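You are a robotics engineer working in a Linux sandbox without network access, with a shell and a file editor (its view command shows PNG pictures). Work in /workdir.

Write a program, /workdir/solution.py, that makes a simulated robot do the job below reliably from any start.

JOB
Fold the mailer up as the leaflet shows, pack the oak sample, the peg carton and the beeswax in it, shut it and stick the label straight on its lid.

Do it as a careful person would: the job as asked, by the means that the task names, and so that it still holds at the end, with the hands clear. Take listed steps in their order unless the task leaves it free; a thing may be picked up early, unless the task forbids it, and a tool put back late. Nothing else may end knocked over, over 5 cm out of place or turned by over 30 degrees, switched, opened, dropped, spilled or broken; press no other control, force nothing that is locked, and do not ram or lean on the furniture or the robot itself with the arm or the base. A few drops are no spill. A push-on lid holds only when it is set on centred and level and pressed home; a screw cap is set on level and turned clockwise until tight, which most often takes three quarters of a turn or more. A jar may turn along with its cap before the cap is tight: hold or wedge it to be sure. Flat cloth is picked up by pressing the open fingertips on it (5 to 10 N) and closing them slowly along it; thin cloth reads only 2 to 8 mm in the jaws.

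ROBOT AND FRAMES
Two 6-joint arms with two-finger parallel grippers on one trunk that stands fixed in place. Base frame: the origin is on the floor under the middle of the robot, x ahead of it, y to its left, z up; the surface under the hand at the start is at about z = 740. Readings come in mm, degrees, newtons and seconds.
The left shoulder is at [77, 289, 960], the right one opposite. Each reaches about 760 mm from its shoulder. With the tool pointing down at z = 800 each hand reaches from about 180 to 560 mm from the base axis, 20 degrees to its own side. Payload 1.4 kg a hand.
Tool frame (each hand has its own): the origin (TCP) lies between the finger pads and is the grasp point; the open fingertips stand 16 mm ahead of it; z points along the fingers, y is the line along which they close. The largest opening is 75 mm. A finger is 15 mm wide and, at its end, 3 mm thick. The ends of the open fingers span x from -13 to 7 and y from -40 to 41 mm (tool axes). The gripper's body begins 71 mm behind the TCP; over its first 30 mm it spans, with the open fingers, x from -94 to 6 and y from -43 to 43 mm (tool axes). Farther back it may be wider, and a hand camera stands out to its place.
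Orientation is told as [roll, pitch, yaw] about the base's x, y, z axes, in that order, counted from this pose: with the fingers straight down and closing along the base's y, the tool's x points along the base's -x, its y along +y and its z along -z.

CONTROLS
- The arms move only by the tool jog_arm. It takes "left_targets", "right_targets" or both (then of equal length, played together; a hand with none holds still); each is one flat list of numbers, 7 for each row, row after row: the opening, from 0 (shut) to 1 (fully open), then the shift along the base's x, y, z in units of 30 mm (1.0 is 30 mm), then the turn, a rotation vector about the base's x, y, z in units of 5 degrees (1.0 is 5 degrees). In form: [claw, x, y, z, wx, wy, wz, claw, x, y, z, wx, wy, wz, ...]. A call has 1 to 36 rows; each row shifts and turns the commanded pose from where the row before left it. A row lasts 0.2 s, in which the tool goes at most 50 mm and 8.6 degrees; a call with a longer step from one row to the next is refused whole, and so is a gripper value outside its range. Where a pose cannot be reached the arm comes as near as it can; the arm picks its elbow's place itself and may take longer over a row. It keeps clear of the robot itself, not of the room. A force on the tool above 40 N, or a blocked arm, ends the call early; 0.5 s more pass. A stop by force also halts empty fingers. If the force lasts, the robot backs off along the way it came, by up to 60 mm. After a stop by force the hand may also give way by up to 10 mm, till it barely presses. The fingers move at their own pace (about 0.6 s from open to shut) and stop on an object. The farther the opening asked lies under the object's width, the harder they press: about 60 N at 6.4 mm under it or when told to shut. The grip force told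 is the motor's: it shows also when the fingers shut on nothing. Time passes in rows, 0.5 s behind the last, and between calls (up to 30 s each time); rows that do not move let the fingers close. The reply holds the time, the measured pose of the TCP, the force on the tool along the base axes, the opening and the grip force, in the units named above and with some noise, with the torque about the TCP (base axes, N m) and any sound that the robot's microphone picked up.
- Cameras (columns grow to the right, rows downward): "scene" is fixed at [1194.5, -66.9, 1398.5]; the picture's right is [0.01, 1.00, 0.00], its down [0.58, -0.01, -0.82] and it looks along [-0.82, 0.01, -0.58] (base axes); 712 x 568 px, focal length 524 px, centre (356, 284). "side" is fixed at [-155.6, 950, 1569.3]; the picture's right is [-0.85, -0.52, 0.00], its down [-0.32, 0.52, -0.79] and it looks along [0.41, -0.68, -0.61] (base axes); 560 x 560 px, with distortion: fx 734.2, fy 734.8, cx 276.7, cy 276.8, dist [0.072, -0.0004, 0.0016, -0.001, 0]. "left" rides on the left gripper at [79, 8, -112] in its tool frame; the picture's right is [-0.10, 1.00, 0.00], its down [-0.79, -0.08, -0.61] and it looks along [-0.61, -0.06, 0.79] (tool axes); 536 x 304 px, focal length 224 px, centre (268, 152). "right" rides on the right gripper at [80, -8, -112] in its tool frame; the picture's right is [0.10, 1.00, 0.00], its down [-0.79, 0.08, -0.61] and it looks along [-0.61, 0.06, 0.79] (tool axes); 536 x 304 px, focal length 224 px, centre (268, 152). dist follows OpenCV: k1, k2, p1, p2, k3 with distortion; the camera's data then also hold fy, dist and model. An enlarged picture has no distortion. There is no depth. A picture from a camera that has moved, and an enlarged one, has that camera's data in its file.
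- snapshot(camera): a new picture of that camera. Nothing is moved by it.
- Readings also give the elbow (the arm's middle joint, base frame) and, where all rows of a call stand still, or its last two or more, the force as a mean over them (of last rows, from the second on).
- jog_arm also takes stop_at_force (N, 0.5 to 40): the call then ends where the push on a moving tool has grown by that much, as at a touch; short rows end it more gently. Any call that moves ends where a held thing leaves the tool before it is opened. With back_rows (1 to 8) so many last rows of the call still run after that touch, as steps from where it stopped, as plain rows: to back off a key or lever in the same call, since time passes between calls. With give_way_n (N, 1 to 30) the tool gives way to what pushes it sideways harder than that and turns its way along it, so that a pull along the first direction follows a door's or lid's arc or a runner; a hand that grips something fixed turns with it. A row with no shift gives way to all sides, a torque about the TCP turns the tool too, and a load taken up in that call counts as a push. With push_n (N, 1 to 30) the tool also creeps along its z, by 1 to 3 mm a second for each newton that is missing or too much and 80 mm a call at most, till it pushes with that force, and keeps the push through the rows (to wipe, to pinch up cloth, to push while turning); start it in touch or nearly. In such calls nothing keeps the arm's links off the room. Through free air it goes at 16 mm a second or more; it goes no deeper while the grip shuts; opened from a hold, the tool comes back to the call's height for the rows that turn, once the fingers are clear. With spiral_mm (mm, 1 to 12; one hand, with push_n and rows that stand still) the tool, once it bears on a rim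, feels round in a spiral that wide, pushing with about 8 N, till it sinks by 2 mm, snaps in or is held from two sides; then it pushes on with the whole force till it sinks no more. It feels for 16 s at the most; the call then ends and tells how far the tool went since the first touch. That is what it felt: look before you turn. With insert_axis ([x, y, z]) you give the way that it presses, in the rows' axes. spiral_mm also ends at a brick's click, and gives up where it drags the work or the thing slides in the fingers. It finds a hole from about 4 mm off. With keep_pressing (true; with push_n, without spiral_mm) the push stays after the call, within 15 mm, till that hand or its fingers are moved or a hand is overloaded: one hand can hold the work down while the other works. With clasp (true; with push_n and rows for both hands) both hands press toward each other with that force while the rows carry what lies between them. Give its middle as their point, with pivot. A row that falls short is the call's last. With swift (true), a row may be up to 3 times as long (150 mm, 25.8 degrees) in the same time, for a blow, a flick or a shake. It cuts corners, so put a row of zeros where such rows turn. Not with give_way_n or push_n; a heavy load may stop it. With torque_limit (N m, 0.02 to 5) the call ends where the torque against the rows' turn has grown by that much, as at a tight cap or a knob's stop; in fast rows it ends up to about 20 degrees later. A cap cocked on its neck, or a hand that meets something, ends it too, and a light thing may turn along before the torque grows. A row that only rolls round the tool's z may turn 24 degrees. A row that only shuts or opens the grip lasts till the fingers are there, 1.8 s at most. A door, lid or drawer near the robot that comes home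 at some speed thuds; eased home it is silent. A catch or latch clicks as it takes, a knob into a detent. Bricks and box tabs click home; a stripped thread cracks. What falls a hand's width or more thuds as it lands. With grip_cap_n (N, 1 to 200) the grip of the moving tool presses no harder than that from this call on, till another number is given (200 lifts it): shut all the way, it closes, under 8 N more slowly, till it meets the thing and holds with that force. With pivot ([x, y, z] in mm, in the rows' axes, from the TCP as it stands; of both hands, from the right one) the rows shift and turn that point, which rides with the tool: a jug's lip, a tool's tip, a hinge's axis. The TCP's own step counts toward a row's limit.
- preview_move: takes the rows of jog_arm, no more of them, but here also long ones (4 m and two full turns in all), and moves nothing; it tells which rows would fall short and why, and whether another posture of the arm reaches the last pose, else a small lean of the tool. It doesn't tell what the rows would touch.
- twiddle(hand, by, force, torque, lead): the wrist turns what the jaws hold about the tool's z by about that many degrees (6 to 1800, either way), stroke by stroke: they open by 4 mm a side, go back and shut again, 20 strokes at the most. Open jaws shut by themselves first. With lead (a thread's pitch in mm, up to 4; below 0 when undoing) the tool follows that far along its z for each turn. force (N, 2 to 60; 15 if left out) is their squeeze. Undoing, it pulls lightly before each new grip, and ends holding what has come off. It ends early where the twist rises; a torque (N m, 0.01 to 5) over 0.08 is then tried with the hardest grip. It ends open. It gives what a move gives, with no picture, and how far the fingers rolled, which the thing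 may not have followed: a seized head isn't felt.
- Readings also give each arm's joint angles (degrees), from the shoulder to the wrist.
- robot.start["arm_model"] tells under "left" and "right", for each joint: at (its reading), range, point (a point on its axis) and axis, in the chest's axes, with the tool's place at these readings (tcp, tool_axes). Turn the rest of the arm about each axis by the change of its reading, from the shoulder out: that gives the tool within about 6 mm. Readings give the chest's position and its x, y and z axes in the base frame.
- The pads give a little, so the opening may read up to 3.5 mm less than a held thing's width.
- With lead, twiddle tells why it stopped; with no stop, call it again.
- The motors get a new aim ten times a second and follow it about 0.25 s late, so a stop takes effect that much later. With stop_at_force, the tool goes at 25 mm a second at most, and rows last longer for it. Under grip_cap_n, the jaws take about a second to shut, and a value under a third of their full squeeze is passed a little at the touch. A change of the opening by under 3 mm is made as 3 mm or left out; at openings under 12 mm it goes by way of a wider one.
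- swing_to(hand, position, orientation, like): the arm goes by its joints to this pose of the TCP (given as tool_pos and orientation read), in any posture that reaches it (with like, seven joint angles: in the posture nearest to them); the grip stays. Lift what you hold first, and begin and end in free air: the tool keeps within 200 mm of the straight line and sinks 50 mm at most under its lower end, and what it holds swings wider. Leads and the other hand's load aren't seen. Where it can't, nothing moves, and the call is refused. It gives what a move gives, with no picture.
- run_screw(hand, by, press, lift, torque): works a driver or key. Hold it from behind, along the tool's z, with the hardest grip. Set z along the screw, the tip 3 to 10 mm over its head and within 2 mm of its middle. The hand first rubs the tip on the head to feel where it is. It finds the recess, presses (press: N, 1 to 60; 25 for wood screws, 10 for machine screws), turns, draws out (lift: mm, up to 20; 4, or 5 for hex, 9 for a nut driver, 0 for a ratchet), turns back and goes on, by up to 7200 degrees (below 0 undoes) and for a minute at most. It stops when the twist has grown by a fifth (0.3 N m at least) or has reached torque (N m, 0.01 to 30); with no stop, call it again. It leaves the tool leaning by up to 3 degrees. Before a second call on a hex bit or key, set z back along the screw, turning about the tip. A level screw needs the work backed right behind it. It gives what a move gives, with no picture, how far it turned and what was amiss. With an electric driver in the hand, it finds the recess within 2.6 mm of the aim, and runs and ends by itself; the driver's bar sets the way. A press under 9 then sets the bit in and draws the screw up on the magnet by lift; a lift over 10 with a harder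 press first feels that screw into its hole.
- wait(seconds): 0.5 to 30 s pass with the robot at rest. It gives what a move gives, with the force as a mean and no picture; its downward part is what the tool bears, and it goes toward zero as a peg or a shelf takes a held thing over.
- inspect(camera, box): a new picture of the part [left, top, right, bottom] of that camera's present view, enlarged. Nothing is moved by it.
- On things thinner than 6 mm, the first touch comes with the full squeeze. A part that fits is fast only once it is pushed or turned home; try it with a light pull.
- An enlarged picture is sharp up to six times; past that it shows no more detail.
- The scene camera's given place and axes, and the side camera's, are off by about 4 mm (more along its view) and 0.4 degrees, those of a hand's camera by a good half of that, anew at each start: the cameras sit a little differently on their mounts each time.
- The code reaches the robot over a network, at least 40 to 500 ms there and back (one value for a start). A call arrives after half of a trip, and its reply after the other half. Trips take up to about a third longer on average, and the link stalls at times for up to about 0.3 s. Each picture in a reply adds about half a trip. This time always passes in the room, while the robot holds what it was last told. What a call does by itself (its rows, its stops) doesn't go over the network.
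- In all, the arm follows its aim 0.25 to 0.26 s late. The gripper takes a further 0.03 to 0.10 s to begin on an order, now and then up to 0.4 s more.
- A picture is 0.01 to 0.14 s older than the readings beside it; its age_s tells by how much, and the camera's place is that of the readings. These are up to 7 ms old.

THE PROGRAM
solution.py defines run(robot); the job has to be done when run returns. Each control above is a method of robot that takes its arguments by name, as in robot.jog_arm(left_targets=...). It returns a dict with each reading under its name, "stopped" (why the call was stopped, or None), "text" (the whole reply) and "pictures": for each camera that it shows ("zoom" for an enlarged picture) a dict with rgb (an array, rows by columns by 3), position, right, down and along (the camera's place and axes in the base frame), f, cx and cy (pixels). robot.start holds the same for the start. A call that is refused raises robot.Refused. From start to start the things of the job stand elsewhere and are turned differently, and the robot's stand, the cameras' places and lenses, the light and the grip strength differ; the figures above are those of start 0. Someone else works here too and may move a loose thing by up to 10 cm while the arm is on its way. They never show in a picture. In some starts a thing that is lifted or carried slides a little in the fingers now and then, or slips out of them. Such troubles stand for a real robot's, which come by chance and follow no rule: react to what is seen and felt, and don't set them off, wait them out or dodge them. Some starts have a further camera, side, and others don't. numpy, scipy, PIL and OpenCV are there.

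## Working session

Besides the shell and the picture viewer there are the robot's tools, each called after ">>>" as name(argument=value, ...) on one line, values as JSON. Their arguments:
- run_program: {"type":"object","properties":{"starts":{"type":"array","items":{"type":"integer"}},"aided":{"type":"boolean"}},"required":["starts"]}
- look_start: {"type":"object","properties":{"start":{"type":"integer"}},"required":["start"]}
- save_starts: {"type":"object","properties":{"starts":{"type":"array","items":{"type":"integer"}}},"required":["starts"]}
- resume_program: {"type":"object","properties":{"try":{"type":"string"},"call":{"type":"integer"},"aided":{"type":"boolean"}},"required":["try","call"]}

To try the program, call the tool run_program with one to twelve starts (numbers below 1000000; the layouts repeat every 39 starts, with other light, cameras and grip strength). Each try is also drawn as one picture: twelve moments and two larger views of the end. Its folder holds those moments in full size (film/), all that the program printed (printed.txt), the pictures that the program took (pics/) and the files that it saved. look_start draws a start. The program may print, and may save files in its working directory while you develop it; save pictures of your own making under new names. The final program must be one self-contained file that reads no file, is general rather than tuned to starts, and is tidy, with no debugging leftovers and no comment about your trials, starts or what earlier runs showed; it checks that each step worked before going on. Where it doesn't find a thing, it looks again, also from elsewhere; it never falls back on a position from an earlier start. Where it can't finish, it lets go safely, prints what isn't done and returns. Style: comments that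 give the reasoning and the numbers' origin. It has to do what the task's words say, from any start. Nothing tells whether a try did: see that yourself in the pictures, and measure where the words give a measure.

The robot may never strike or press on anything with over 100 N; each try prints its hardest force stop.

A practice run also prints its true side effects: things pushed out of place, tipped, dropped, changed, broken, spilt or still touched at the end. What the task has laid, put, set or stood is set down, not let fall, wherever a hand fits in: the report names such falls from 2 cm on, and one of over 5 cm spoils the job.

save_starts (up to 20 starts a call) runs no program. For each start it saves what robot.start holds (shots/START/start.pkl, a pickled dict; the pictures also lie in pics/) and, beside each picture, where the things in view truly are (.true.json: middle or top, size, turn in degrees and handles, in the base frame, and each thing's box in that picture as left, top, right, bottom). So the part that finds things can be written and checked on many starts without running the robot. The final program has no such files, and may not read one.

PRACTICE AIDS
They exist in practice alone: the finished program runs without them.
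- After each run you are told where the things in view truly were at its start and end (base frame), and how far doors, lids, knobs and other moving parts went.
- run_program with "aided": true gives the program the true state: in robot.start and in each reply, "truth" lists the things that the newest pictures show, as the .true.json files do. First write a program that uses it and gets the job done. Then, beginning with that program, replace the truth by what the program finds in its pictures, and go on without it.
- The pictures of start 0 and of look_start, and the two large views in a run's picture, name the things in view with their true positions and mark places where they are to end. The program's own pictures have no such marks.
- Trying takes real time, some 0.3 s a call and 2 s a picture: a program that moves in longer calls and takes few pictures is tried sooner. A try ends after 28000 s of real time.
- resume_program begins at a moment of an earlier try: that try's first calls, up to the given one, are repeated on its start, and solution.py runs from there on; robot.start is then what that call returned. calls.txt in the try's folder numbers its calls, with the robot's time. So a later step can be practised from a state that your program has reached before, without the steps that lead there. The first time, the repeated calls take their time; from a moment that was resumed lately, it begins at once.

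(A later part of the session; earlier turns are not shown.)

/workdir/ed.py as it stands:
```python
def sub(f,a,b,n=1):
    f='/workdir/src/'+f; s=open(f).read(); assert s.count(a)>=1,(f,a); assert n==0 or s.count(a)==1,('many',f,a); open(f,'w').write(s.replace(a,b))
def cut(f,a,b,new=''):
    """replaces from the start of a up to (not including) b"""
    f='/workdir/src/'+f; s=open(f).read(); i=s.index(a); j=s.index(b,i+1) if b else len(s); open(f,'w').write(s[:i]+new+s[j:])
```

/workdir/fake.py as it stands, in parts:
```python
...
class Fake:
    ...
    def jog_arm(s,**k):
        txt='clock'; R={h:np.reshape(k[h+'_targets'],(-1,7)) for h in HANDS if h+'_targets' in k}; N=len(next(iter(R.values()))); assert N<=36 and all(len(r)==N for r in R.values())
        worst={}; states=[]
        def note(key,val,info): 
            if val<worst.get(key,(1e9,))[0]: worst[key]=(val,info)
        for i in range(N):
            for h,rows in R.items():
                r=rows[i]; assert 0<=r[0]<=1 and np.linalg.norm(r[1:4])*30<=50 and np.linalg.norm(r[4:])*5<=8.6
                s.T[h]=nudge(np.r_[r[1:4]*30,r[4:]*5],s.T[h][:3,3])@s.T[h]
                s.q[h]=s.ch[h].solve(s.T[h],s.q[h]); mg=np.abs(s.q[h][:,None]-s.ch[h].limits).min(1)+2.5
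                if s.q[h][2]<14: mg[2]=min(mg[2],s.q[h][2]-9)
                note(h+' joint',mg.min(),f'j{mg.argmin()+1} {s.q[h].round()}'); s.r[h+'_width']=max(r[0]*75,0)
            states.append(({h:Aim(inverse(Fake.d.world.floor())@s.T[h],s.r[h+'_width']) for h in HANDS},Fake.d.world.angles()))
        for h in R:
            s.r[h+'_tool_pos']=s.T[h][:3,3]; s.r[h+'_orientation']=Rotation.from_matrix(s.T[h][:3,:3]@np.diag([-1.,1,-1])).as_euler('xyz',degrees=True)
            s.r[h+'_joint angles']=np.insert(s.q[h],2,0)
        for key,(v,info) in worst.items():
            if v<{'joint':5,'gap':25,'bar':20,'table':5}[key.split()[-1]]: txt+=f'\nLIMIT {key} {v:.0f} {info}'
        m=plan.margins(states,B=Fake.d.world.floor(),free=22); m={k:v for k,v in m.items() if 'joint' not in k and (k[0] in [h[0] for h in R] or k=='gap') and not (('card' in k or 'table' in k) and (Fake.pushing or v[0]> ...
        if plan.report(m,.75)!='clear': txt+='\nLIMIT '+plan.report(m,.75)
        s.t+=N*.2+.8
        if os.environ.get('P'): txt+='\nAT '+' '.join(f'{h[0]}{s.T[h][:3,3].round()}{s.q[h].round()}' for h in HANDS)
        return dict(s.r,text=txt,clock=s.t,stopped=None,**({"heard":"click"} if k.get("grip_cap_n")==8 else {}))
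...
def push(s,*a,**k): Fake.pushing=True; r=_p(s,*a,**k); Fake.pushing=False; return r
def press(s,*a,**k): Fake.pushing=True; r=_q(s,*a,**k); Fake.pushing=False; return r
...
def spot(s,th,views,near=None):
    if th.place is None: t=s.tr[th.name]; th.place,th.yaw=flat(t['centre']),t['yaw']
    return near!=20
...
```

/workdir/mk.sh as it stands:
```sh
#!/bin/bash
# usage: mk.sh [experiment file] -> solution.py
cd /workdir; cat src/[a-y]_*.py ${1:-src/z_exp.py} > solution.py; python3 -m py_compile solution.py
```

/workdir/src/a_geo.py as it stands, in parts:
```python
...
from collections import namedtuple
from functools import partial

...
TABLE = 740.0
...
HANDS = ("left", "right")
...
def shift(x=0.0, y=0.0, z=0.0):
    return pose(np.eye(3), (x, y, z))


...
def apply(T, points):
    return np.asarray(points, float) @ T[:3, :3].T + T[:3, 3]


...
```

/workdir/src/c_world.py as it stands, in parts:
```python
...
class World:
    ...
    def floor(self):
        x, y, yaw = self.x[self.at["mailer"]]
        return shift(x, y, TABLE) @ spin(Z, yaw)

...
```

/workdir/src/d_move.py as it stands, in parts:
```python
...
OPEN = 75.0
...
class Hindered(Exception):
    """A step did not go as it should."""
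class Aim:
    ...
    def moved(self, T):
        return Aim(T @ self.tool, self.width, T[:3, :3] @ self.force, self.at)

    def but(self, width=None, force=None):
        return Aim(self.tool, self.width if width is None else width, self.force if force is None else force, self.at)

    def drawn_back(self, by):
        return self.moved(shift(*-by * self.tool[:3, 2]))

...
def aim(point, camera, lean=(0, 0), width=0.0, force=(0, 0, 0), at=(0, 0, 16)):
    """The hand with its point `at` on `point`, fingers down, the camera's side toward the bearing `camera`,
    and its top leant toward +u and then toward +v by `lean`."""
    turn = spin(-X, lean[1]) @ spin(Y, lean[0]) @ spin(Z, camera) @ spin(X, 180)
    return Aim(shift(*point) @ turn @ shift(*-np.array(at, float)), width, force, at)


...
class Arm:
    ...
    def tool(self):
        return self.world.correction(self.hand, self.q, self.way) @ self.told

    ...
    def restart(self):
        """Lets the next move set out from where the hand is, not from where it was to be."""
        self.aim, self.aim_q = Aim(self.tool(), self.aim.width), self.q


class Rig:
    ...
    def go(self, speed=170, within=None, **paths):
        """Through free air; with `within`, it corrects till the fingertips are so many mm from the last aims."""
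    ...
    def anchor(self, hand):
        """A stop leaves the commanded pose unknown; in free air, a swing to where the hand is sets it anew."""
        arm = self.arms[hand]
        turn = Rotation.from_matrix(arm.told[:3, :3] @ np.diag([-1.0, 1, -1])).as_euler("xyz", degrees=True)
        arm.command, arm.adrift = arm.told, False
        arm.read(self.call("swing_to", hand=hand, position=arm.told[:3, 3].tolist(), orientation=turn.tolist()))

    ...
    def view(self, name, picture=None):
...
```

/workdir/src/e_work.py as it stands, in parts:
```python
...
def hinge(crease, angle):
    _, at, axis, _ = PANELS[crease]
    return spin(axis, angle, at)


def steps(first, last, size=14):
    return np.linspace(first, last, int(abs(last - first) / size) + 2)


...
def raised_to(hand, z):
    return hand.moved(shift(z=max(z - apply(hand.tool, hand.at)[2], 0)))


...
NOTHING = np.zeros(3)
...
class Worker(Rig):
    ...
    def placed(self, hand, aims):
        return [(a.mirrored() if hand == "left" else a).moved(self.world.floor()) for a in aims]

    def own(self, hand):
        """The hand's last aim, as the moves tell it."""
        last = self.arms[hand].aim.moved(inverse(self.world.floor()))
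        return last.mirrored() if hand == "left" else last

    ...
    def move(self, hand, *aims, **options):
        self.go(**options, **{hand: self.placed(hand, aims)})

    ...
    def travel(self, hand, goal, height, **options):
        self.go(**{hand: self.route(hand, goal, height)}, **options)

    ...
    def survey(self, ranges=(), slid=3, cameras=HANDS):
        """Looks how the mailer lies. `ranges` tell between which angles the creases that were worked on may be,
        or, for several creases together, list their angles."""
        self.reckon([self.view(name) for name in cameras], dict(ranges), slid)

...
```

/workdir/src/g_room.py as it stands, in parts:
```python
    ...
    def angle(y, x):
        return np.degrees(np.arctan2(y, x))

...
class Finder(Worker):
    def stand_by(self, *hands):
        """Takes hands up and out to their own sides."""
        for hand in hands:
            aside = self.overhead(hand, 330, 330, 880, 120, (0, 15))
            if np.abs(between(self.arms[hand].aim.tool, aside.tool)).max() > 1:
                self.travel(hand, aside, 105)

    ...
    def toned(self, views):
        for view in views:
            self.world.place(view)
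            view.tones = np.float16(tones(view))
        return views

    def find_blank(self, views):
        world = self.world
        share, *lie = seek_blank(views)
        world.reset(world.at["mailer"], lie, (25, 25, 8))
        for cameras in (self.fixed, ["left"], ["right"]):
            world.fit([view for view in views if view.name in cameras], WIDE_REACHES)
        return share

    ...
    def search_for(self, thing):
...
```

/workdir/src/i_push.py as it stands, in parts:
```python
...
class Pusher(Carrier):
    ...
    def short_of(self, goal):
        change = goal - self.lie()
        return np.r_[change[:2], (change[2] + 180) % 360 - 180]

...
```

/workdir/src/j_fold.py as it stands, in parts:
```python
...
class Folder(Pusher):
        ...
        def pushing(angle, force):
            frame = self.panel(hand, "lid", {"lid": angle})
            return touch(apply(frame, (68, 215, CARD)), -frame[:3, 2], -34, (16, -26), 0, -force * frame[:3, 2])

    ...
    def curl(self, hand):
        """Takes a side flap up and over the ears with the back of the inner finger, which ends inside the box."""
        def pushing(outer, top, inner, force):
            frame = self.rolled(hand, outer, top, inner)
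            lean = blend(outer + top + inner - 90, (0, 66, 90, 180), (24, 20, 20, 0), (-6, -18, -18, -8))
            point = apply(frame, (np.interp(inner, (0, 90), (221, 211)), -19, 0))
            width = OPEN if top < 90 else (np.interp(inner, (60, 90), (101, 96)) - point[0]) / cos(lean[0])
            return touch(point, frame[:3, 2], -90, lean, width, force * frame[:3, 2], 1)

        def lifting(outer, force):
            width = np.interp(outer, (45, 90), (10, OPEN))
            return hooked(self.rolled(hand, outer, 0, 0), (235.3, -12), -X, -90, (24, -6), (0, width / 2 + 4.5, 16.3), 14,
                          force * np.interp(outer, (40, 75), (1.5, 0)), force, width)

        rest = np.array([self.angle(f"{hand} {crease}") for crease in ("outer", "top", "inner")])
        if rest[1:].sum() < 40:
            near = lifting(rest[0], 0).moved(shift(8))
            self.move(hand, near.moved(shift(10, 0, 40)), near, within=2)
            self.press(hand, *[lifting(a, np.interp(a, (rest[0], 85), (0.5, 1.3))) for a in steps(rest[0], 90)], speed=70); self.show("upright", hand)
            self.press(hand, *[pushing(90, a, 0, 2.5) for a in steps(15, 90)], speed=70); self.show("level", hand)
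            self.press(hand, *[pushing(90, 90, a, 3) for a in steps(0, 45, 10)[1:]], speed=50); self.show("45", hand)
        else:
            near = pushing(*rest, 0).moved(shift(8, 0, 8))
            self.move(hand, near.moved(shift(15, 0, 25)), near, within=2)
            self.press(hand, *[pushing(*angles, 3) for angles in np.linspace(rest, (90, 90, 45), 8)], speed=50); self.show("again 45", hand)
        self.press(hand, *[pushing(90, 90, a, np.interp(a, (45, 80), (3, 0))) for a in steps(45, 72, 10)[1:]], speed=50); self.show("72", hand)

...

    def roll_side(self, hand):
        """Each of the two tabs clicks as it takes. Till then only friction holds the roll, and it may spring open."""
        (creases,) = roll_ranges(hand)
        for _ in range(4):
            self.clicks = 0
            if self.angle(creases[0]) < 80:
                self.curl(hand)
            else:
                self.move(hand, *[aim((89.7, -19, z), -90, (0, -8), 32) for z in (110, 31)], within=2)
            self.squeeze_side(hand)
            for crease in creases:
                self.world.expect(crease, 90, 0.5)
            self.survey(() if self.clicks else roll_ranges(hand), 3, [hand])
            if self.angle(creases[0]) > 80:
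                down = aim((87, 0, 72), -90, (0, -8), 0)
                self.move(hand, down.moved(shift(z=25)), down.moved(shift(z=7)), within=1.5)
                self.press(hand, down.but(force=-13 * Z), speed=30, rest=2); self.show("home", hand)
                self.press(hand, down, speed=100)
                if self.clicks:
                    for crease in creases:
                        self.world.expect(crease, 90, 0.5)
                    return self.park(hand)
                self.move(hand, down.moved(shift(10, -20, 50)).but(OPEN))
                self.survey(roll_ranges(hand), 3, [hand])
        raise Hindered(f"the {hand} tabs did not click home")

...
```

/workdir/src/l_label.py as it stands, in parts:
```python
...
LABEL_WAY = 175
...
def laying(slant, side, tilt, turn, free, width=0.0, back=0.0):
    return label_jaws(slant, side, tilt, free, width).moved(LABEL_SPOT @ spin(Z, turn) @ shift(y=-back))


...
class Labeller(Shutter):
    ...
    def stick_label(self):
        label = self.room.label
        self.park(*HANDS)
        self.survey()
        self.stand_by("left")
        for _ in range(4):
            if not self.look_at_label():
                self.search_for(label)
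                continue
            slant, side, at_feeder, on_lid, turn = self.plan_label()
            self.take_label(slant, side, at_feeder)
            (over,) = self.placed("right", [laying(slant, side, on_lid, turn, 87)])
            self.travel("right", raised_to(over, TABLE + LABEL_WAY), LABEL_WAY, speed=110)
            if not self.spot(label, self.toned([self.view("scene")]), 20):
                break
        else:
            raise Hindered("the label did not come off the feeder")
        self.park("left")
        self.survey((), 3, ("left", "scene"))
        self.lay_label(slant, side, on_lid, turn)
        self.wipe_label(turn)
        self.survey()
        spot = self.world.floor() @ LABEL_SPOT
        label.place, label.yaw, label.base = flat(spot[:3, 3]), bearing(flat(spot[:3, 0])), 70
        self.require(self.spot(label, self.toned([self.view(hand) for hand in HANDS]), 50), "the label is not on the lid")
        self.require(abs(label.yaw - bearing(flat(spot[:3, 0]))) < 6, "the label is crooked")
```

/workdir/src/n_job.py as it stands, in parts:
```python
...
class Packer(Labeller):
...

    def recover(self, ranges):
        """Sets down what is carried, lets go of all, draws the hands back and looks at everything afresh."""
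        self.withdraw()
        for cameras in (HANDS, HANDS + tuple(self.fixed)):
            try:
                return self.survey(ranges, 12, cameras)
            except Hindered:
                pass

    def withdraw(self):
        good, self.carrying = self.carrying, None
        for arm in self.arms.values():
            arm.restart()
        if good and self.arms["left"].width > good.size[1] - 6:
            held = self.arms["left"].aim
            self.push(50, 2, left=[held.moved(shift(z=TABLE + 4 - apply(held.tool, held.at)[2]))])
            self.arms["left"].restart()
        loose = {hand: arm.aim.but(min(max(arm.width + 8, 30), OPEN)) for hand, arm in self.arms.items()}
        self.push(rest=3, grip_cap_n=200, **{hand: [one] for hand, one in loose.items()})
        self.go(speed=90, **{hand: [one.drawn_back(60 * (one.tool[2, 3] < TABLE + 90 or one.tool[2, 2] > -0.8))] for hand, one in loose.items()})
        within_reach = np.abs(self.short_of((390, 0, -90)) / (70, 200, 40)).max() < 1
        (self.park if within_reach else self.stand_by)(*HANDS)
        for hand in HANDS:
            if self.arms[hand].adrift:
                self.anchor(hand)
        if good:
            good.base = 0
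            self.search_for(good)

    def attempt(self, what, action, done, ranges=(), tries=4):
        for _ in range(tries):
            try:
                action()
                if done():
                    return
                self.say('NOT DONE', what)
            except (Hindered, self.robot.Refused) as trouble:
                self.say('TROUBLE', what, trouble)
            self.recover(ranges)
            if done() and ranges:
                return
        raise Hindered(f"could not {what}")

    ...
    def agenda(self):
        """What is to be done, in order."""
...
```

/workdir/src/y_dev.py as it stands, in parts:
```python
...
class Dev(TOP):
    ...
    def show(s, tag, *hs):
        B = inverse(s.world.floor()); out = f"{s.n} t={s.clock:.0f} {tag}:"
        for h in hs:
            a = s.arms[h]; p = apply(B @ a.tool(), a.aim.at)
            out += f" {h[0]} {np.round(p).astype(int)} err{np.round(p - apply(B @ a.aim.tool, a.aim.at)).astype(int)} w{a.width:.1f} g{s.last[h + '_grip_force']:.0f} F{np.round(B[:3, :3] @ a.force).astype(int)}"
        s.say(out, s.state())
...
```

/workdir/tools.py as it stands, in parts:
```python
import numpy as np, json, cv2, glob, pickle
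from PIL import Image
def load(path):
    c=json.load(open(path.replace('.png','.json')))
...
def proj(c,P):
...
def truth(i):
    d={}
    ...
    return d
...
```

```bash
cd /workdir && python3 - <<'E'
from ed import *
cut('j_fold.py','''        rest = np.array([self.angle(f"{hand} {crease}") for crease in ("outer", "top", "inner")])''','''    def roll_side(self, hand):''','''        rest, bent = self.angle(f"{hand} outer"), self.angle(f"{hand} top") + self.angle(f"{hand} inner") - 90
        if bent < -50:
            near = lifting(rest, 0).moved(shift(8))
            self.move(hand, near.moved(shift(10, 0, 40)), near, within=2)
            self.press(hand, *[lifting(a, np.interp(a, (rest, 85), (0.5, 1.3))) for a in steps(rest, 90)], speed=70); self.show("upright", hand)
            self.press(hand, *[pushing(90, a, 0, 2.5) for a in steps(15, 90)], speed=70); self.show("level", hand)
        else:
            # A roll that has sprung open would land on the ears, unless the outer finger first sets its wall upright.
            astride = pushing(90, 90, 0, 0).moved(shift(-4, 0, 6))
            path = [astride.but(force=-3 * X).moved(hinge("right outer", a - 90)) for a in steps(rest - 8, 90, 8)]
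            near = path[0].but(force=NOTHING)
            self.move(hand, near.drawn_back(50).moved(shift(z=40)), near.drawn_back(50), near, within=2)
            self.press(hand, *path, speed=50); self.show("upright again", hand)
        self.press(hand, *[pushing(90, 90, a, 3) for a in steps(0, 45, 10)[1:]], speed=50); self.show("45", hand)
        self.press(hand, *[pushing(90, 90, a, np.interp(a, (45, 80), (3, 0))) for a in steps(45, 72, 10)[1:]], speed=50); self.show("72", hand)

    def squeeze_side(self, hand):
        """Shuts the jaws on the outer and inner wall, and then draws the inner one down till its tabs are in their slots."""
        def jaws(lean, height=31, down=3):
            return aim((88.5, -19, height), -90, (lean, -8), 0, -down * Z)

        def loosen(width):
            self.arms[hand].restart()
            self.press(hand, self.own(hand).but(width), rest=3, grip_cap_n=200)

        # The tabs scrape on the floor. Rolling the squeezing hand outward draws the inner wall up by the 2 mm they need.
        for lean, grip in ((0, 18), (13, 25), (13, 200), (0, 200), (18, 200), (0, 200), (8, 200), (0, 200)):
            self.press(hand, jaws(lean), rest=5, grip_cap_n=grip); self.show(f"pinched {lean}", hand)
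            if self.arms[hand].width < 11:
                # The jaws make no small changes, so the light, sliding grip is reached by way of the hardest.
                self.press(hand, jaws(0), rest=2, grip_cap_n=200)
                self.press(hand, jaws(0), rest=3, grip_cap_n=8)
                self.press(hand, jaws(-5, 26, 18), speed=25, rest=2); self.show("drawn down", hand)
                if self.clicks:
                    break
                loosen(16)
                self.press(hand, jaws(0).but(16))
        loosen(32); self.show("opened", hand)
        self.move(hand, aim((89.7, -19, 35), -90, (0, -8), 32), aim((89.7, -34, 114), -90, (0, -8), 32))

''')
sub('l_label.py','''            (over,) = self.placed("right", [laying(slant, side, on_lid, turn, 87)])
            self.travel("right", raised_to(over, TABLE + LABEL_WAY), LABEL_WAY, speed=110)
            if not self.spot(label, self.toned([self.view("scene")]), 20):
                break
        else:
            raise Hindered("the label did not come off the feeder")
''','''            # The jaws read 0.3 mm on the label, and 0 on nothing.
            if self.arms["right"].width > 0.1:
                break
        else:
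            raise Hindered("the label did not come off the feeder")
        (over,) = self.placed("right", [laying(slant, side, on_lid, turn, 87)])
        self.travel("right", raised_to(over, TABLE + LABEL_WAY), LABEL_WAY, speed=110)
''')
cut('n_job.py','''    def recover(self, ranges):''','''    def attempt(self''','''    def recover(self, ranges):
        """Sets down what is carried, lets go of all, draws the hands back and looks at everything afresh."""
        good = self.carrying
        self.withdraw()
        for cameras in (HANDS, HANDS + tuple(self.fixed)):
            with suppress(Hindered):
                self.survey(ranges, 12, cameras)
                break
        else:
            if self.angle("back") < 20:
                self.stand_by(*HANDS)
                self.find_blank([self.view(name) for name in HANDS + tuple(self.fixed)])
        if good:
            good.base = 0
            self.search_for(good)

    def withdraw(self):
        good, self.carrying = self.carrying, None
        for arm in self.arms.values():
            arm.restart()
        if good and self.arms["left"].width > good.size[1] - 6:
            held = self.arms["left"].aim
            with suppress(Hindered):
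                self.push(50, 2, stop_at_force=12, left=[held.moved(shift(z=TABLE + 4 - apply(held.tool, held.at)[2]))])
            self.arms["left"].restart()
        for hand, arm in self.arms.items():
            loose = arm.aim.but(min(max(arm.width + 8, 30), OPEN))
            with suppress(Hindered):
                self.push(rest=3, grip_cap_n=200, **{hand: [loose]})
                if loose.tool[2, 3] < TABLE + 90 or loose.tool[2, 2] > -0.8:
                    self.go(speed=90, **{hand: [loose.drawn_back(60)]})
        within_reach = np.abs(self.short_of((390, 0, -90)) / (80, 200, 40)).max() < 1
        for hand, arm in self.arms.items():
            with suppress(Hindered, self.robot.Refused):
                (self.park if within_reach else self.stand_by)(hand)
                if arm.adrift:
                    self.anchor(hand)

''')
sub('a_geo.py','from functools','from contextlib import suppress\nfrom functools')
E
cat > src/z_exp.py <<'E'
def stages(d):
    if NUMBER == 71:
        first = d.squeeze_side; count = []
        def fail(hand):
            if count or hand == 'left': return first(hand)
            count.append(1); d.press(hand, aim((88.5, -19, 31), -90, (0, -8), 32), rest=3); d.move(hand, aim((89.7, -34, 114), -90, (0, -8), 32))
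        d.squeeze_side = fail
    return d.agenda()
E
./mk.sh; export OMP_NUM_THREADS=1; V=9 python3 fake.py 9 | cut -c1-200; V=71 python3 fake.py 32 | cut -c1-200
```

```text
start 9 cpu 18.5 205 t=366 top: l [-123   15  1
lies {'ears': array([389.9,   5.2, -90. ]), 'box': array([ 48.7, 220.4, -58.3]), 'lid': array([390. ,   4.7, -90.1])} 464.64251568925016 < 33 t=31 gripped
   88 ['r bar 15 (0.5) #2 palm'] < 90 t=125 edge
   89 ['r bar 10 (0.4) #1 palm'] < 90 t=125 edge
   90 ['r bar 15 (0.5) #0 palm'] < 90 t=125 edge
   96 ['r bar 15 (0.5) #2 palm'] < 98 t=133 edge
   97 ['r bar 10 (0.4) #1 palm'] < 98 t=133 edge
   98 ['r bar 15 (0.5) #0 palm'] < 98 t=133 edge
   100 ['r bar 14 (0.5) #17 palm'] < 100 t=139 top
   101 ['r bar 20 (0.7) #0 palm'] < 114 t=162 edge
   158 ['gap 2 (0.1) #27 finger-w4; r bar 16 (0.6) #29 palm'] < 160 t=244 dragged
   159 ['right joint 2 j3 [69. 78. 22. 79. 87. 40.]', 'gap 2 (0.1) #4 finger-w4; r bar 10 (0.4) #0 palm'] < 160 t=244 dragged
   160 ['right joint 2 j3 [69. 78. 22. 76. 79. 39.]', 'gap 1 (0.0) #0 finger-w4; r bar 9 (0.3) #1 finger'] < 160 t=244 dragged
   161 ['right joint 2 j3 [69. 77. 22. 76. 79. 40.]', 'gap 3 (0.1) #0 finger-w4; r bar 6 (0.2) #0 finger'] < 173 t=276 pinched
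   162 ['right joint 2 j3 [69. 77. 22. 76. 79. 40.]', 'r bar 1 (0.0) #2 finger; gap 3 (0.1) #2 finger-w4'] < 173 t=276 pinched
   163 ['right joint 2 j3 [68. 76. 22. 80. 72. 39.]', 'r bar -3 (-0.1) #1 finger; gap 1 (0.0) #0 finger-w4'] < 173 t=276 pinched
   164 ['right joint 2 j3 [69. 73. 22. 84. 72. 39.]', 'r bar -3 (-0.1) #8 palm; gap 9 (0.3) #0 finger-w4'] < 173 t=276 pinched
   165 ['l bar -4 (-0.1) #6 palm'] < 173 t=276 pinched
   168 ['r bar -3 (-0.1) #0 palm'] < 173 t=276 pinched
   169 ['left joint 2 j3 [-52. -12. 172.  63.  97. -45.]', 'l bar -6 (-0.2) #2 w4'] < 173 t=276 pinched
   170 ['left joint 2 j3 [-145.  -85.  172.   86.  157. -115.]', 'l bar 10 (0.3) #0 finger'] < 173 t=276 pinched
   171 ['left joint 2 j3 [-145.  -85.  172.   86.  157. -115.]', 'l bar 10 (0.3) #0 finger'] < 173 t=276 pinched
   172 ['left joint 2 j3 [-145.  -85.  172.   86.  157. -115.]', 'l bar 10 (0.3) #9 finger'] < 173 t=276 pinched
   173 ['left joint 2 j3 [-145.  -85.  172.   86.  157. -115.]', 'l bar 14 (0.5) #9 palm'] < 173 t=276 pinched
   174 ['left joint 2 j3 [-145.  -85.  172.   86.  157. -115.]', 'l bar 12 (0.4) #1 palm'] < 174 t=278 lifted
   175 ['r bar -3 (-0.1) #13 finger; gap 20 (0.6) #13 fore-w4'] < 179 t=288 edge
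   176 ['r bar -2 (-0.1) #0 finger'] < 179 t=288 edge
   177 ['r bar -2 (-0.1) #0 finger'] < 179 t=288 edge
   178 ['r bar -2 (-0.1) #0 finger'] < 179 t=288 edge
   179 ['r bar -3 (-0.1) #0 finger; gap 17 (0.5) #0 fore-w4'] < 179 t=288 edge
   180 ['left joint 2 j3 [-145.  -85.  172.   86.  156. -115.]', 'r bar -3 (-0.1) #0 finger; l bar 1 (0.0) #5 palm; gap 6 (0.2) #3 fore-w4'] < 180 t=290 down
   181 ['gap -30 (-0.9) #8 fore-w4; r bar -4 (-0.1) #3 palm'] < 181 t=293 top
   182 ['gap -29 (-0.8) #0 fore-w4; r bar -4 (-0.1) #0 palm'] < 197 t=344 pinched
   183 ['r bar -3 (-0.1) #4 finger; gap -1 (-0.0) #5 fore-w4'] < 197 t=344 pinched
   184 ['left joint 2 j3 [-145.  -85.  172.   86.  150. -115.]', 'l bar 4 (0.1) #0 palm'] < 197 t=344 pinched
   185 ['left joint 2 j3 [-145.  -85.  172.   86.  156. -115.]', 'l bar 12 (0.4) #0 palm'] < 197 t=344 pinched
   186 ['left joint 2 j3 [-145.  -85.  172.   86.  156. -115.]', 'l bar 8 (0.3) #2 finger'] < 197 t=344 pinched
   187 ['left joint 2 j4 [-145.  -85.  172.   86.  156. -115.]', 'l bar -0 (-0.0) #5 finger'] < 197 t=344 pinched
   188 ['left joint 2 j4 [-145.  -85.  172.   86.  154. -115.]', 'l bar -6 (-0.2) #12 w4'] < 197 t=344 pinched
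   189 ['l bar -3 (-0.1) #0 palm'] < 197 t=344 pinched
   190 ['r bar -3 (-0.1) #13 palm'] < 197 t=344 pinched
   193 ['left joint 2 j3 [-17. -22. 172.  67. 127. -93.]', 'l bar -4 (-0.1) #11 palm'] < 197 t=344 pinched
   194 ['left joint 2 j6 [  24.  -32.  170.   77.  136. -116.]', 'l bar -4 (-0.2) #22 palm'] < 197 t=344 pinched
   195 ['left joint 2 j1 [ 170.   -1.  172.   86.   65. -115.]', 'l bar -3 (-0.1) #0 finger'] < 197 t=344 pinched
   196 ['gap -34 (-1.0) #13 fore-w4; r bar -4 (-0.1) #0 palm'] < 197 t=344 pinched
   197 ['gap -20 (-0.6) #9 fore-w4; r bar -4 (-0.1) #0 palm'] < 197 t=344 pinched
   198 ['gap -16 (-0.5) #3 palm-w4; r bar -9 (-0.3) #1 w4'] < 198 t=346 lifted
   199 ['left joint 2 j6 [ 170.    4.  168.   85.   81. -116.]', 'gap -8 (-0.2) #0 palm-w4; l bar -5 (-0.2) #13 palm; l card -0 (-0.0) #15 palm[  91.   24. -103.] left front ear'] < 203 t=361 edge
   200 ['left joint 2 j6 [ 170.  -15.  171.   38.   43. -116.]', 'l bar -5 (-0.2) #0 palm; gap -6 (-0.2) #12 w4-w4; l card -0 (-0.0) #12 palm[  91.   24. -103.] left front ear'] < 203 t=361 edge
   201 ['left joint 2 j6 [ 170.  -15.  171.   38.   43. -116.]', 'l bar -5 (-0.2) #0 palm; gap -6 (-0.2) #12 w4-w4; l card -0 (-0.0) #12 palm[  91.   24. -103.] left front ear'] < 203 t=361 edge
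   202 ['left joint 2 j6 [ 170.  -15.  171.   38.   43. -116.]', 'l bar -5 (-0.2) #0 palm; gap -6 (-0.2) #12 w4-w4; l card -0 (-0.0) #12 palm[  91.   24. -103.] left front ear'] < 203 t=361 edge
   203 ['left joint 2 j6 [ 170.   -9.  167.   43.   48. -116.]', 'l bar -5 (-0.2) #0 palm; gap -5 (-0.1) #1 w4-w4'] < 203 t=361 edge
   204 ['left joint 2 j6 [ 170.  -10.  167.   45.   48. -116.]', 'r bar -9 (-0.3) #2 w4; l bar -5 (-0.2) #0 palm; gap -6 (-0.2) #2 w4-w4'] < 204 t=364 down
   205 ['left joint 2 j6 [ 170.  -20.  164.   57.   52. -116.]', 'l bar -5 (-0.2) #0 palm; gap -2 (-0.1) #9 finger-w4'] < 205 t=366 top
   206 ['left joint 2 j6 [ 170.  -24.  149.   82.   65. -116.]', 'l bar -5 (-0.2) #5 palm; gap -3 (-0.1) #7 palm-finger'] < 
   207 ['left joint 2 j6 [ 170.  -21.  170.   45.   44. -116.]', 'l bar -5 (-0.2) #0 palm; gap -5 (-0.1) #19 fore-fore'] < 
   208 ['left joint 2 j1 [ 170.   -6.  172.   86.   59. -116.]', 'l bar -3 (-0.1) #4 finger; gap 3 (0.1) #7 palm-w4'] < 
   209 ['gap -17 (-0.5) #1 fore-w4; r bar -9 (-0.3) #0 w4'] < 
   210 ['gap -21 (-0.6) #0 fore-w4; r bar -4 (-0.1) #0 palm'] < 
   211 ['gap -21 (-0.6) #0 fore-w4; r bar -4 (-0.1) #0 palm'] < 
   212 ['gap -35 (-1.0) #1 fore-w4; r bar -3 (-0.1) #0 finger'] < 
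   213 ['gap -26 (-0.7) #1 fore-w4; r bar -4 (-0.1) #3 palm'] < 
FAILED crease the left flap Traceback (most recent call last): < 
  File "solution.py", line 2593, in run < 
  File "solution.py", line 2482, in fold < 
  File "solution.py", line 2465, in attempt < 
  File "solution.py", line 2480, in action < 
  File "solution.py", line 1722, in crease_flap < 
  File "solution.py", line 911, in park < 
  File "solution.py", line 785, in go < 
  File "solution.py", line 757, in play < 
  File "solution.py", line 2557, in call < 
  File "solution.py", line 731, in call < 
  File "/workdir/fake.py", line 13, in jog_arm < 
AssertionError < 
END 213 386.7999999999999 cpu 19 wall 19 MB 316 < 
start 32 cpu 16.0 201 t=371 top: l [-147   -8  1
lies {'ears': array([389.9,   5.2, -90. ]), 'box': array([-180. ,  121.5,  -58.7]), 'lid': array([390. ,   4.7, -90.1])} 371.5343485085659 < 33 t=33 gripped
   153 ['r bar -4 (-0.1) #23 palm'] < 155 t=236 dragged
   154 ['r bar -4 (-0.1) #0 palm'] < 155 t=236 dragged
   159 ['r bar -3 (-0.1) #13 finger'] < 169 t=276 pinched
   160 ['left joint 2 j3 [-39.  -4. 172.  64. 101. -77.]', 'l bar -22 (-0.8) #28 palm'] < 169 t=276 pinched
   161 ['left joint 2 j3 [-133.   15.  172.  -29.  147. -104.]', 'l bar -9 (-0.3) #0 w4'] < 169 t=276 pinched
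   164 ['r bar -4 (-0.1) #2 palm'] < 169 t=276 pinched
   165 ['left joint 2 j3 [-145.   24.  172.  -61.  138. -115.]', 'l table -43 (-3.3) #21 finger[-98.   0. -49.]; l bar -41 (-1.5) #16 fore; l card -20 (-1.4) #16 w4[70.  0.  0.] tuck'] < 169 t=276 pin
   166 ['left joint 3 j1 [-145.   96.  166.  -78.  171. -108.]', 'l table -68 (-5.3) #9 finger[-98.   0. -49.]; l bar -41 (-1.5) #0 fore; l card -15 (-1.1) #9 w4[0. 0. 0.] tuck'] < 169 t=276 pinched
   167 ['left joint 2 j4 [-141.  100.  163.  -86.  166.  -98.]', 'l table -74 (-5.8) #1 finger[-98.   0. -49.]; l card -33 (-2.4) #1 w4[0. 0. 0.] tuck; l bar -41 (-1.5) #0 fore'] < 169 t=276 pinched
   168 ['left joint 2 j4 [-141.   99.  163.  -86.  166.  -89.]', 'l table -74 (-5.8) #1 finger[-98.   0. -49.]; l card -34 (-2.4) #1 w4[0. 0. 0.] tuck; l bar -41 (-1.5) #0 fore'] < 169 t=276 pinched
   169 ['left joint 4 j4 [-139.   98.  166.  -84.  161.  -90.]', 'l bar -41 (-1.5) #0 fore'] < 169 t=276 pinched
   170 ['left joint 2 j4 [-140.   97.  166.  -86.  162.  -94.]', 'l bar -41 (-1.5) #0 fore'] < 170 t=278 lifted
   171 ['r bar -9 (-0.3) #16 w4'] < 175 t=288 edge
   172 ['r bar -9 (-0.3) #0 w4'] < 175 t=288 edge
   173 ['r bar -9 (-0.3) #0 w4'] < 175 t=288 edge
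   174 ['r bar -9 (-0.3) #0 w4'] < 175 t=288 edge
   175 ['r bar -9 (-0.3) #0 w4'] < 175 t=288 edge
   176 ['left joint 2 j4 [-142.   92.  166.  -86.  166. -101.]', 'l table -35 (-8.1) #5 finger[-29.   1.  -6.]; l card -34 (-2.5) #0 w4[-70.   0.   0.] tuck; l bar -41 (-1.5) #0 fore; r bar -9 (-0.3) 
   177 ['r bar -3 (-0.1) #0 finger'] < 177 t=293 top
   178 ['r bar -9 (-0.3) #7 w4'] < 193 t=349 pinched
   179 ['r bar -8 (-0.3) #0 w4'] < 193 t=349 pinched
   180 ['left joint 3 j4 [-138.   98.  165.  -85.  159.  -91.]', 'l bar -41 (-1.5) #0 fore'] < 193 t=349 pinched
   181 ['left joint 2 j4 [-140.   97.  166.  -86.  163.  -92.]', 'l bar -41 (-1.5) #0 fore'] < 193 t=349 pinched
   182 ['left joint 2 j4 [-140.   97.  166.  -86.  163.  -92.]', 'l bar -41 (-1.5) #0 fore'] < 193 t=349 pinched
   183 ['left joint 2 j4 [-142.   96.  164.  -86.  166.  -90.]', 'l table -68 (-5.3) #1 finger[-98.   0. -49.]; l card -33 (-2.4) #9 w4[-70.   0.   0.] tuck; l bar -41 (-1.5) #0 fore'] < 193 t=349 pin
   184 ['left joint 2 j4 [-143.   88.  164.  -86.  168.  -92.]', 'l table -54 (-4.2) #1 finger[-98.   0. -49.]; l card -32 (-2.3) #0 w4[-35.   0.   0.] tuck; l bar -41 (-1.5) #0 fore'] < 193 t=349 pin
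   185 ['r bar -4 (-0.1) #8 palm'] < 193 t=349 pinched
   188 ['left joint 2 j1 [-146.   17.  172.  -54.  133. -116.]', 'l bar -9 (-0.3) #0 w4'] < 193 t=349 pinched
   189 ['left joint 2 j4 [-143.   59.   68.   86.  124. -116.]', 'l table -37 (-1.8) #28 fore[ 0.  0. 10.]; l bar -8 (-0.3) #28 w4'] < 193 t=349 pinched
   190 ['left joint 2 j4 [ -47.   58.  131.   86.  176. -116.]', 'l table -33 (-1.6) #0 fore[ 0.  0. 10.]; l bar -11 (-0.4) #29 w4'] < 193 t=349 pinched
   191 ['left joint 2 j4 [  42.   46.  158.   86.  176. -115.]', 'l bar -17 (-0.6) #3 fore'] < 193 t=349 pinched
   192 ['right joint 3 j3 [128.  70.  22.  73.  92.  97.]', 'r bar -3 (-0.1) #2 finger'] < 193 t=349 pinched
   195 ['left joint 2 j6 [  58.   39.  155.   79.  169. -116.]', 'l bar -10 (-0.4) #0 w4; gap -5 (-0.1) #15 palm-palm'] < 199 t=366 edge
   196 ['left joint 2 j1 [ 170.   28.  117.   35.   57. -116.]', 'gap 11 (0.3) #0 palm-palm'] < 199 t=366 edge
   197 ['left joint 2 j1 [ 170.   28.  117.   35.   57. -115.]', 'gap 11 (0.3) #9 palm-palm'] < 199 t=366 edge
   198 ['left joint 2 j1 [ 170.   28.  117.   35.   57. -115.]', 'gap 11 (0.3) #1 palm-palm'] < 199 t=366 edge
   199 ['left joint 3 j6 [ 170.   28.  117.   38.   61. -115.]', 'gap 4 (0.1) #0 palm-finger'] < 199 t=366 edge
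   200 ['left joint 3 j6 [ 170.   28.  115.   41.   63. -115.]', 'gap 2 (0.0) #2 palm-finger'] < 200 t=369 down
   201 ['left joint 3 j6 [ 170.   25.   97.   74.   80. -115.]', 'gap -1 (-0.0) #4 palm-w4'] < 201 t=371 top
   202 ['left joint 2 j1 [ 170.   25.   97.   74.   79. -116.]', 'gap 1 (0.0) #1 palm-w4'] < 
FAILED crease the left flap Traceback (most recent call last): < 
  File "solution.py", line 2593, in run < 
  File "solution.py", line 2482, in fold < 
  File "solution.py", line 2465, in attempt < 
  File "solution.py", line 2480, in action < 
  File "solution.py", line 1719, in crease_flap < 
  File "solution.py", line 1315, in stand_by < 
  File "solution.py", line 899, in travel < 
  File "solution.py", line 785, in go < 
  File "solution.py", line 757, in play < 
  File "solution.py", line 2557, in call < 
  File "solution.py", line 731, in call < 
  File "/workdir/fake.py", line 13, in jog_arm < 
AssertionError < 
END 202 373.59999999999997 cpu 16 wall 16 MB 338 < 
```

```bash
cd /workdir && python3 - <<'E'
from ed import *
sub('j_fold.py','''        def loosen(width):
            self.arms[hand].restart()
            self.press(hand, self.own(hand).but(width), rest=3, grip_cap_n=200)

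''','')
sub('j_fold.py','''                loosen(16)
                self.press(hand, jaws(0).but(16))
        loosen(32); self.show("opened", hand)
''','''                self.press(hand, jaws(0, 20, 0).but(16), jaws(0).but(16), grip_cap_n=200)
        self.press(hand, jaws(0, 20, 0).but(32), speed=100, rest=3, grip_cap_n=200); self.show("opened", hand)
''')
E
./mk.sh; export OMP_NUM_THREADS=1; V=9 python3 fake.py 9 | cut -c1-200 | head -20; V=71 python3 fake.py 32 | cut -c1-200 | head -20
```

```text
start 9 cpu 20.6 507 t=907 label peeled: r [329
lies {'ears': array([395.6,  44. , -97.8]), 'box': array([395.6,  44. , -97.8]), 'lid': array([390. ,   4.7, -90.1])} 0.002867756361382393 < 33 t=31 gripped
   209 ['gap 26 (0.7) #3 w4-w4'] < 211 t=342 front 70
   220 ['gap 16 (0.5) #2 finger-w4'] < 221 t=360 front 94
   261 ['gap 24 (0.7) #4 finger-w4'] < 262 t=429 landed
   262 ['gap 26 (0.7) #0 finger-w4'] < 262 t=429 landed
   325 ['l card -1 (-0.4) #0 finger[ 5.  8. -8.] left inner'] < 325 t=542 dragged
   452 ['l card -1 (-0.4) #13 finger[-14.   7.  -6.] tuck'] < 453 t=773 lid 42
   458 ['l bar 13 (0.5) #7 w4'] < 459 t=784 folded
   459 ['l bar 13 (0.4) #0 w4'] < 459 t=784 folded
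   460 ['l bar 13 (0.5) #0 w4'] < 460 t=787 opened
label plan (np.float64(0.008), np.float64(0.0), -1, np.int64(55), np.int64(45), 0) < 479 t=826 label pinched
label plan (np.float64(0.008), np.float64(0.0), -1, np.int64(55), np.int64(45), 0) < 488 t=852 label pinched
label plan (np.float64(0.008), np.float64(0.0), -1, np.int64(55), np.int64(45), 0) < 497 t=878 label pinched
label plan (np.float64(0.008), np.float64(0.0), -1, np.int64(55), np.int64(45), 0) < 506 t=904 label pinched
FAILED stick the label the label did not come off the feeder < 
END 507 906.5999999999991 cpu 21 wall 21 MB 332 < 
start 32 cpu 20.3 515 t=914 label peeled: r [346
lies {'ears': array([395.4,  43.7, -97.9]), 'box': array([395.4,  43.7, -97.9]), 'lid': array([390. ,   4.7, -90.1])} 0.002859665220663897 < 33 t=33 gripped
   208 ['gap 22 (0.6) #3 w4-w4'] < 210 t=335 front 70
   209 ['gap 25 (0.7) #0 w4-w4'] < 210 t=335 front 70
   219 ['gap 16 (0.5) #2 finger-w4'] < 220 t=353 front 94
   260 ['gap 24 (0.7) #4 finger-w4'] < 261 t=422 landed
   333 ['l card -1 (-0.5) #0 finger[-14.   7.  -6.] left inner'] < 333 t=547 dragged
   460 ['l card -1 (-0.4) #13 finger[-14.   7.  -6.] tuck'] < 461 t=779 lid 42
   466 ['l bar 13 (0.5) #7 w4'] < 467 t=790 folded
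   467 ['l bar 13 (0.4) #0 w4'] < 467 t=790 folded
   468 ['l bar 13 (0.5) #0 w4'] < 468 t=793 opened
label plan (np.float64(0.012), np.float64(0.0), -1, np.int64(60), np.int64(45), 0) < 487 t=832 label pinched
label plan (np.float64(0.012), np.float64(0.0), -1, np.int64(60), np.int64(45), 0) < 496 t=859 label pinched
label plan (np.float64(0.012), np.float64(0.0), -1, np.int64(60), np.int64(45), 0) < 505 t=885 label pinched
label plan (np.float64(0.012), np.float64(0.0), -1, np.int64(60), np.int64(45), 0) < 514 t=911 label pinched
FAILED stick the label the label did not come off the feeder < 
END 515 914.1999999999994 cpu 21 wall 20 MB 295 < 
```

```bash
cd /workdir && sed -i "s/s.r\[h+'_width'\]=max(r\[0\]\*75,0)/s.r[h+'_width']=max(r[0]*75,0.3)/" fake.py
```

```text
(no output)
```

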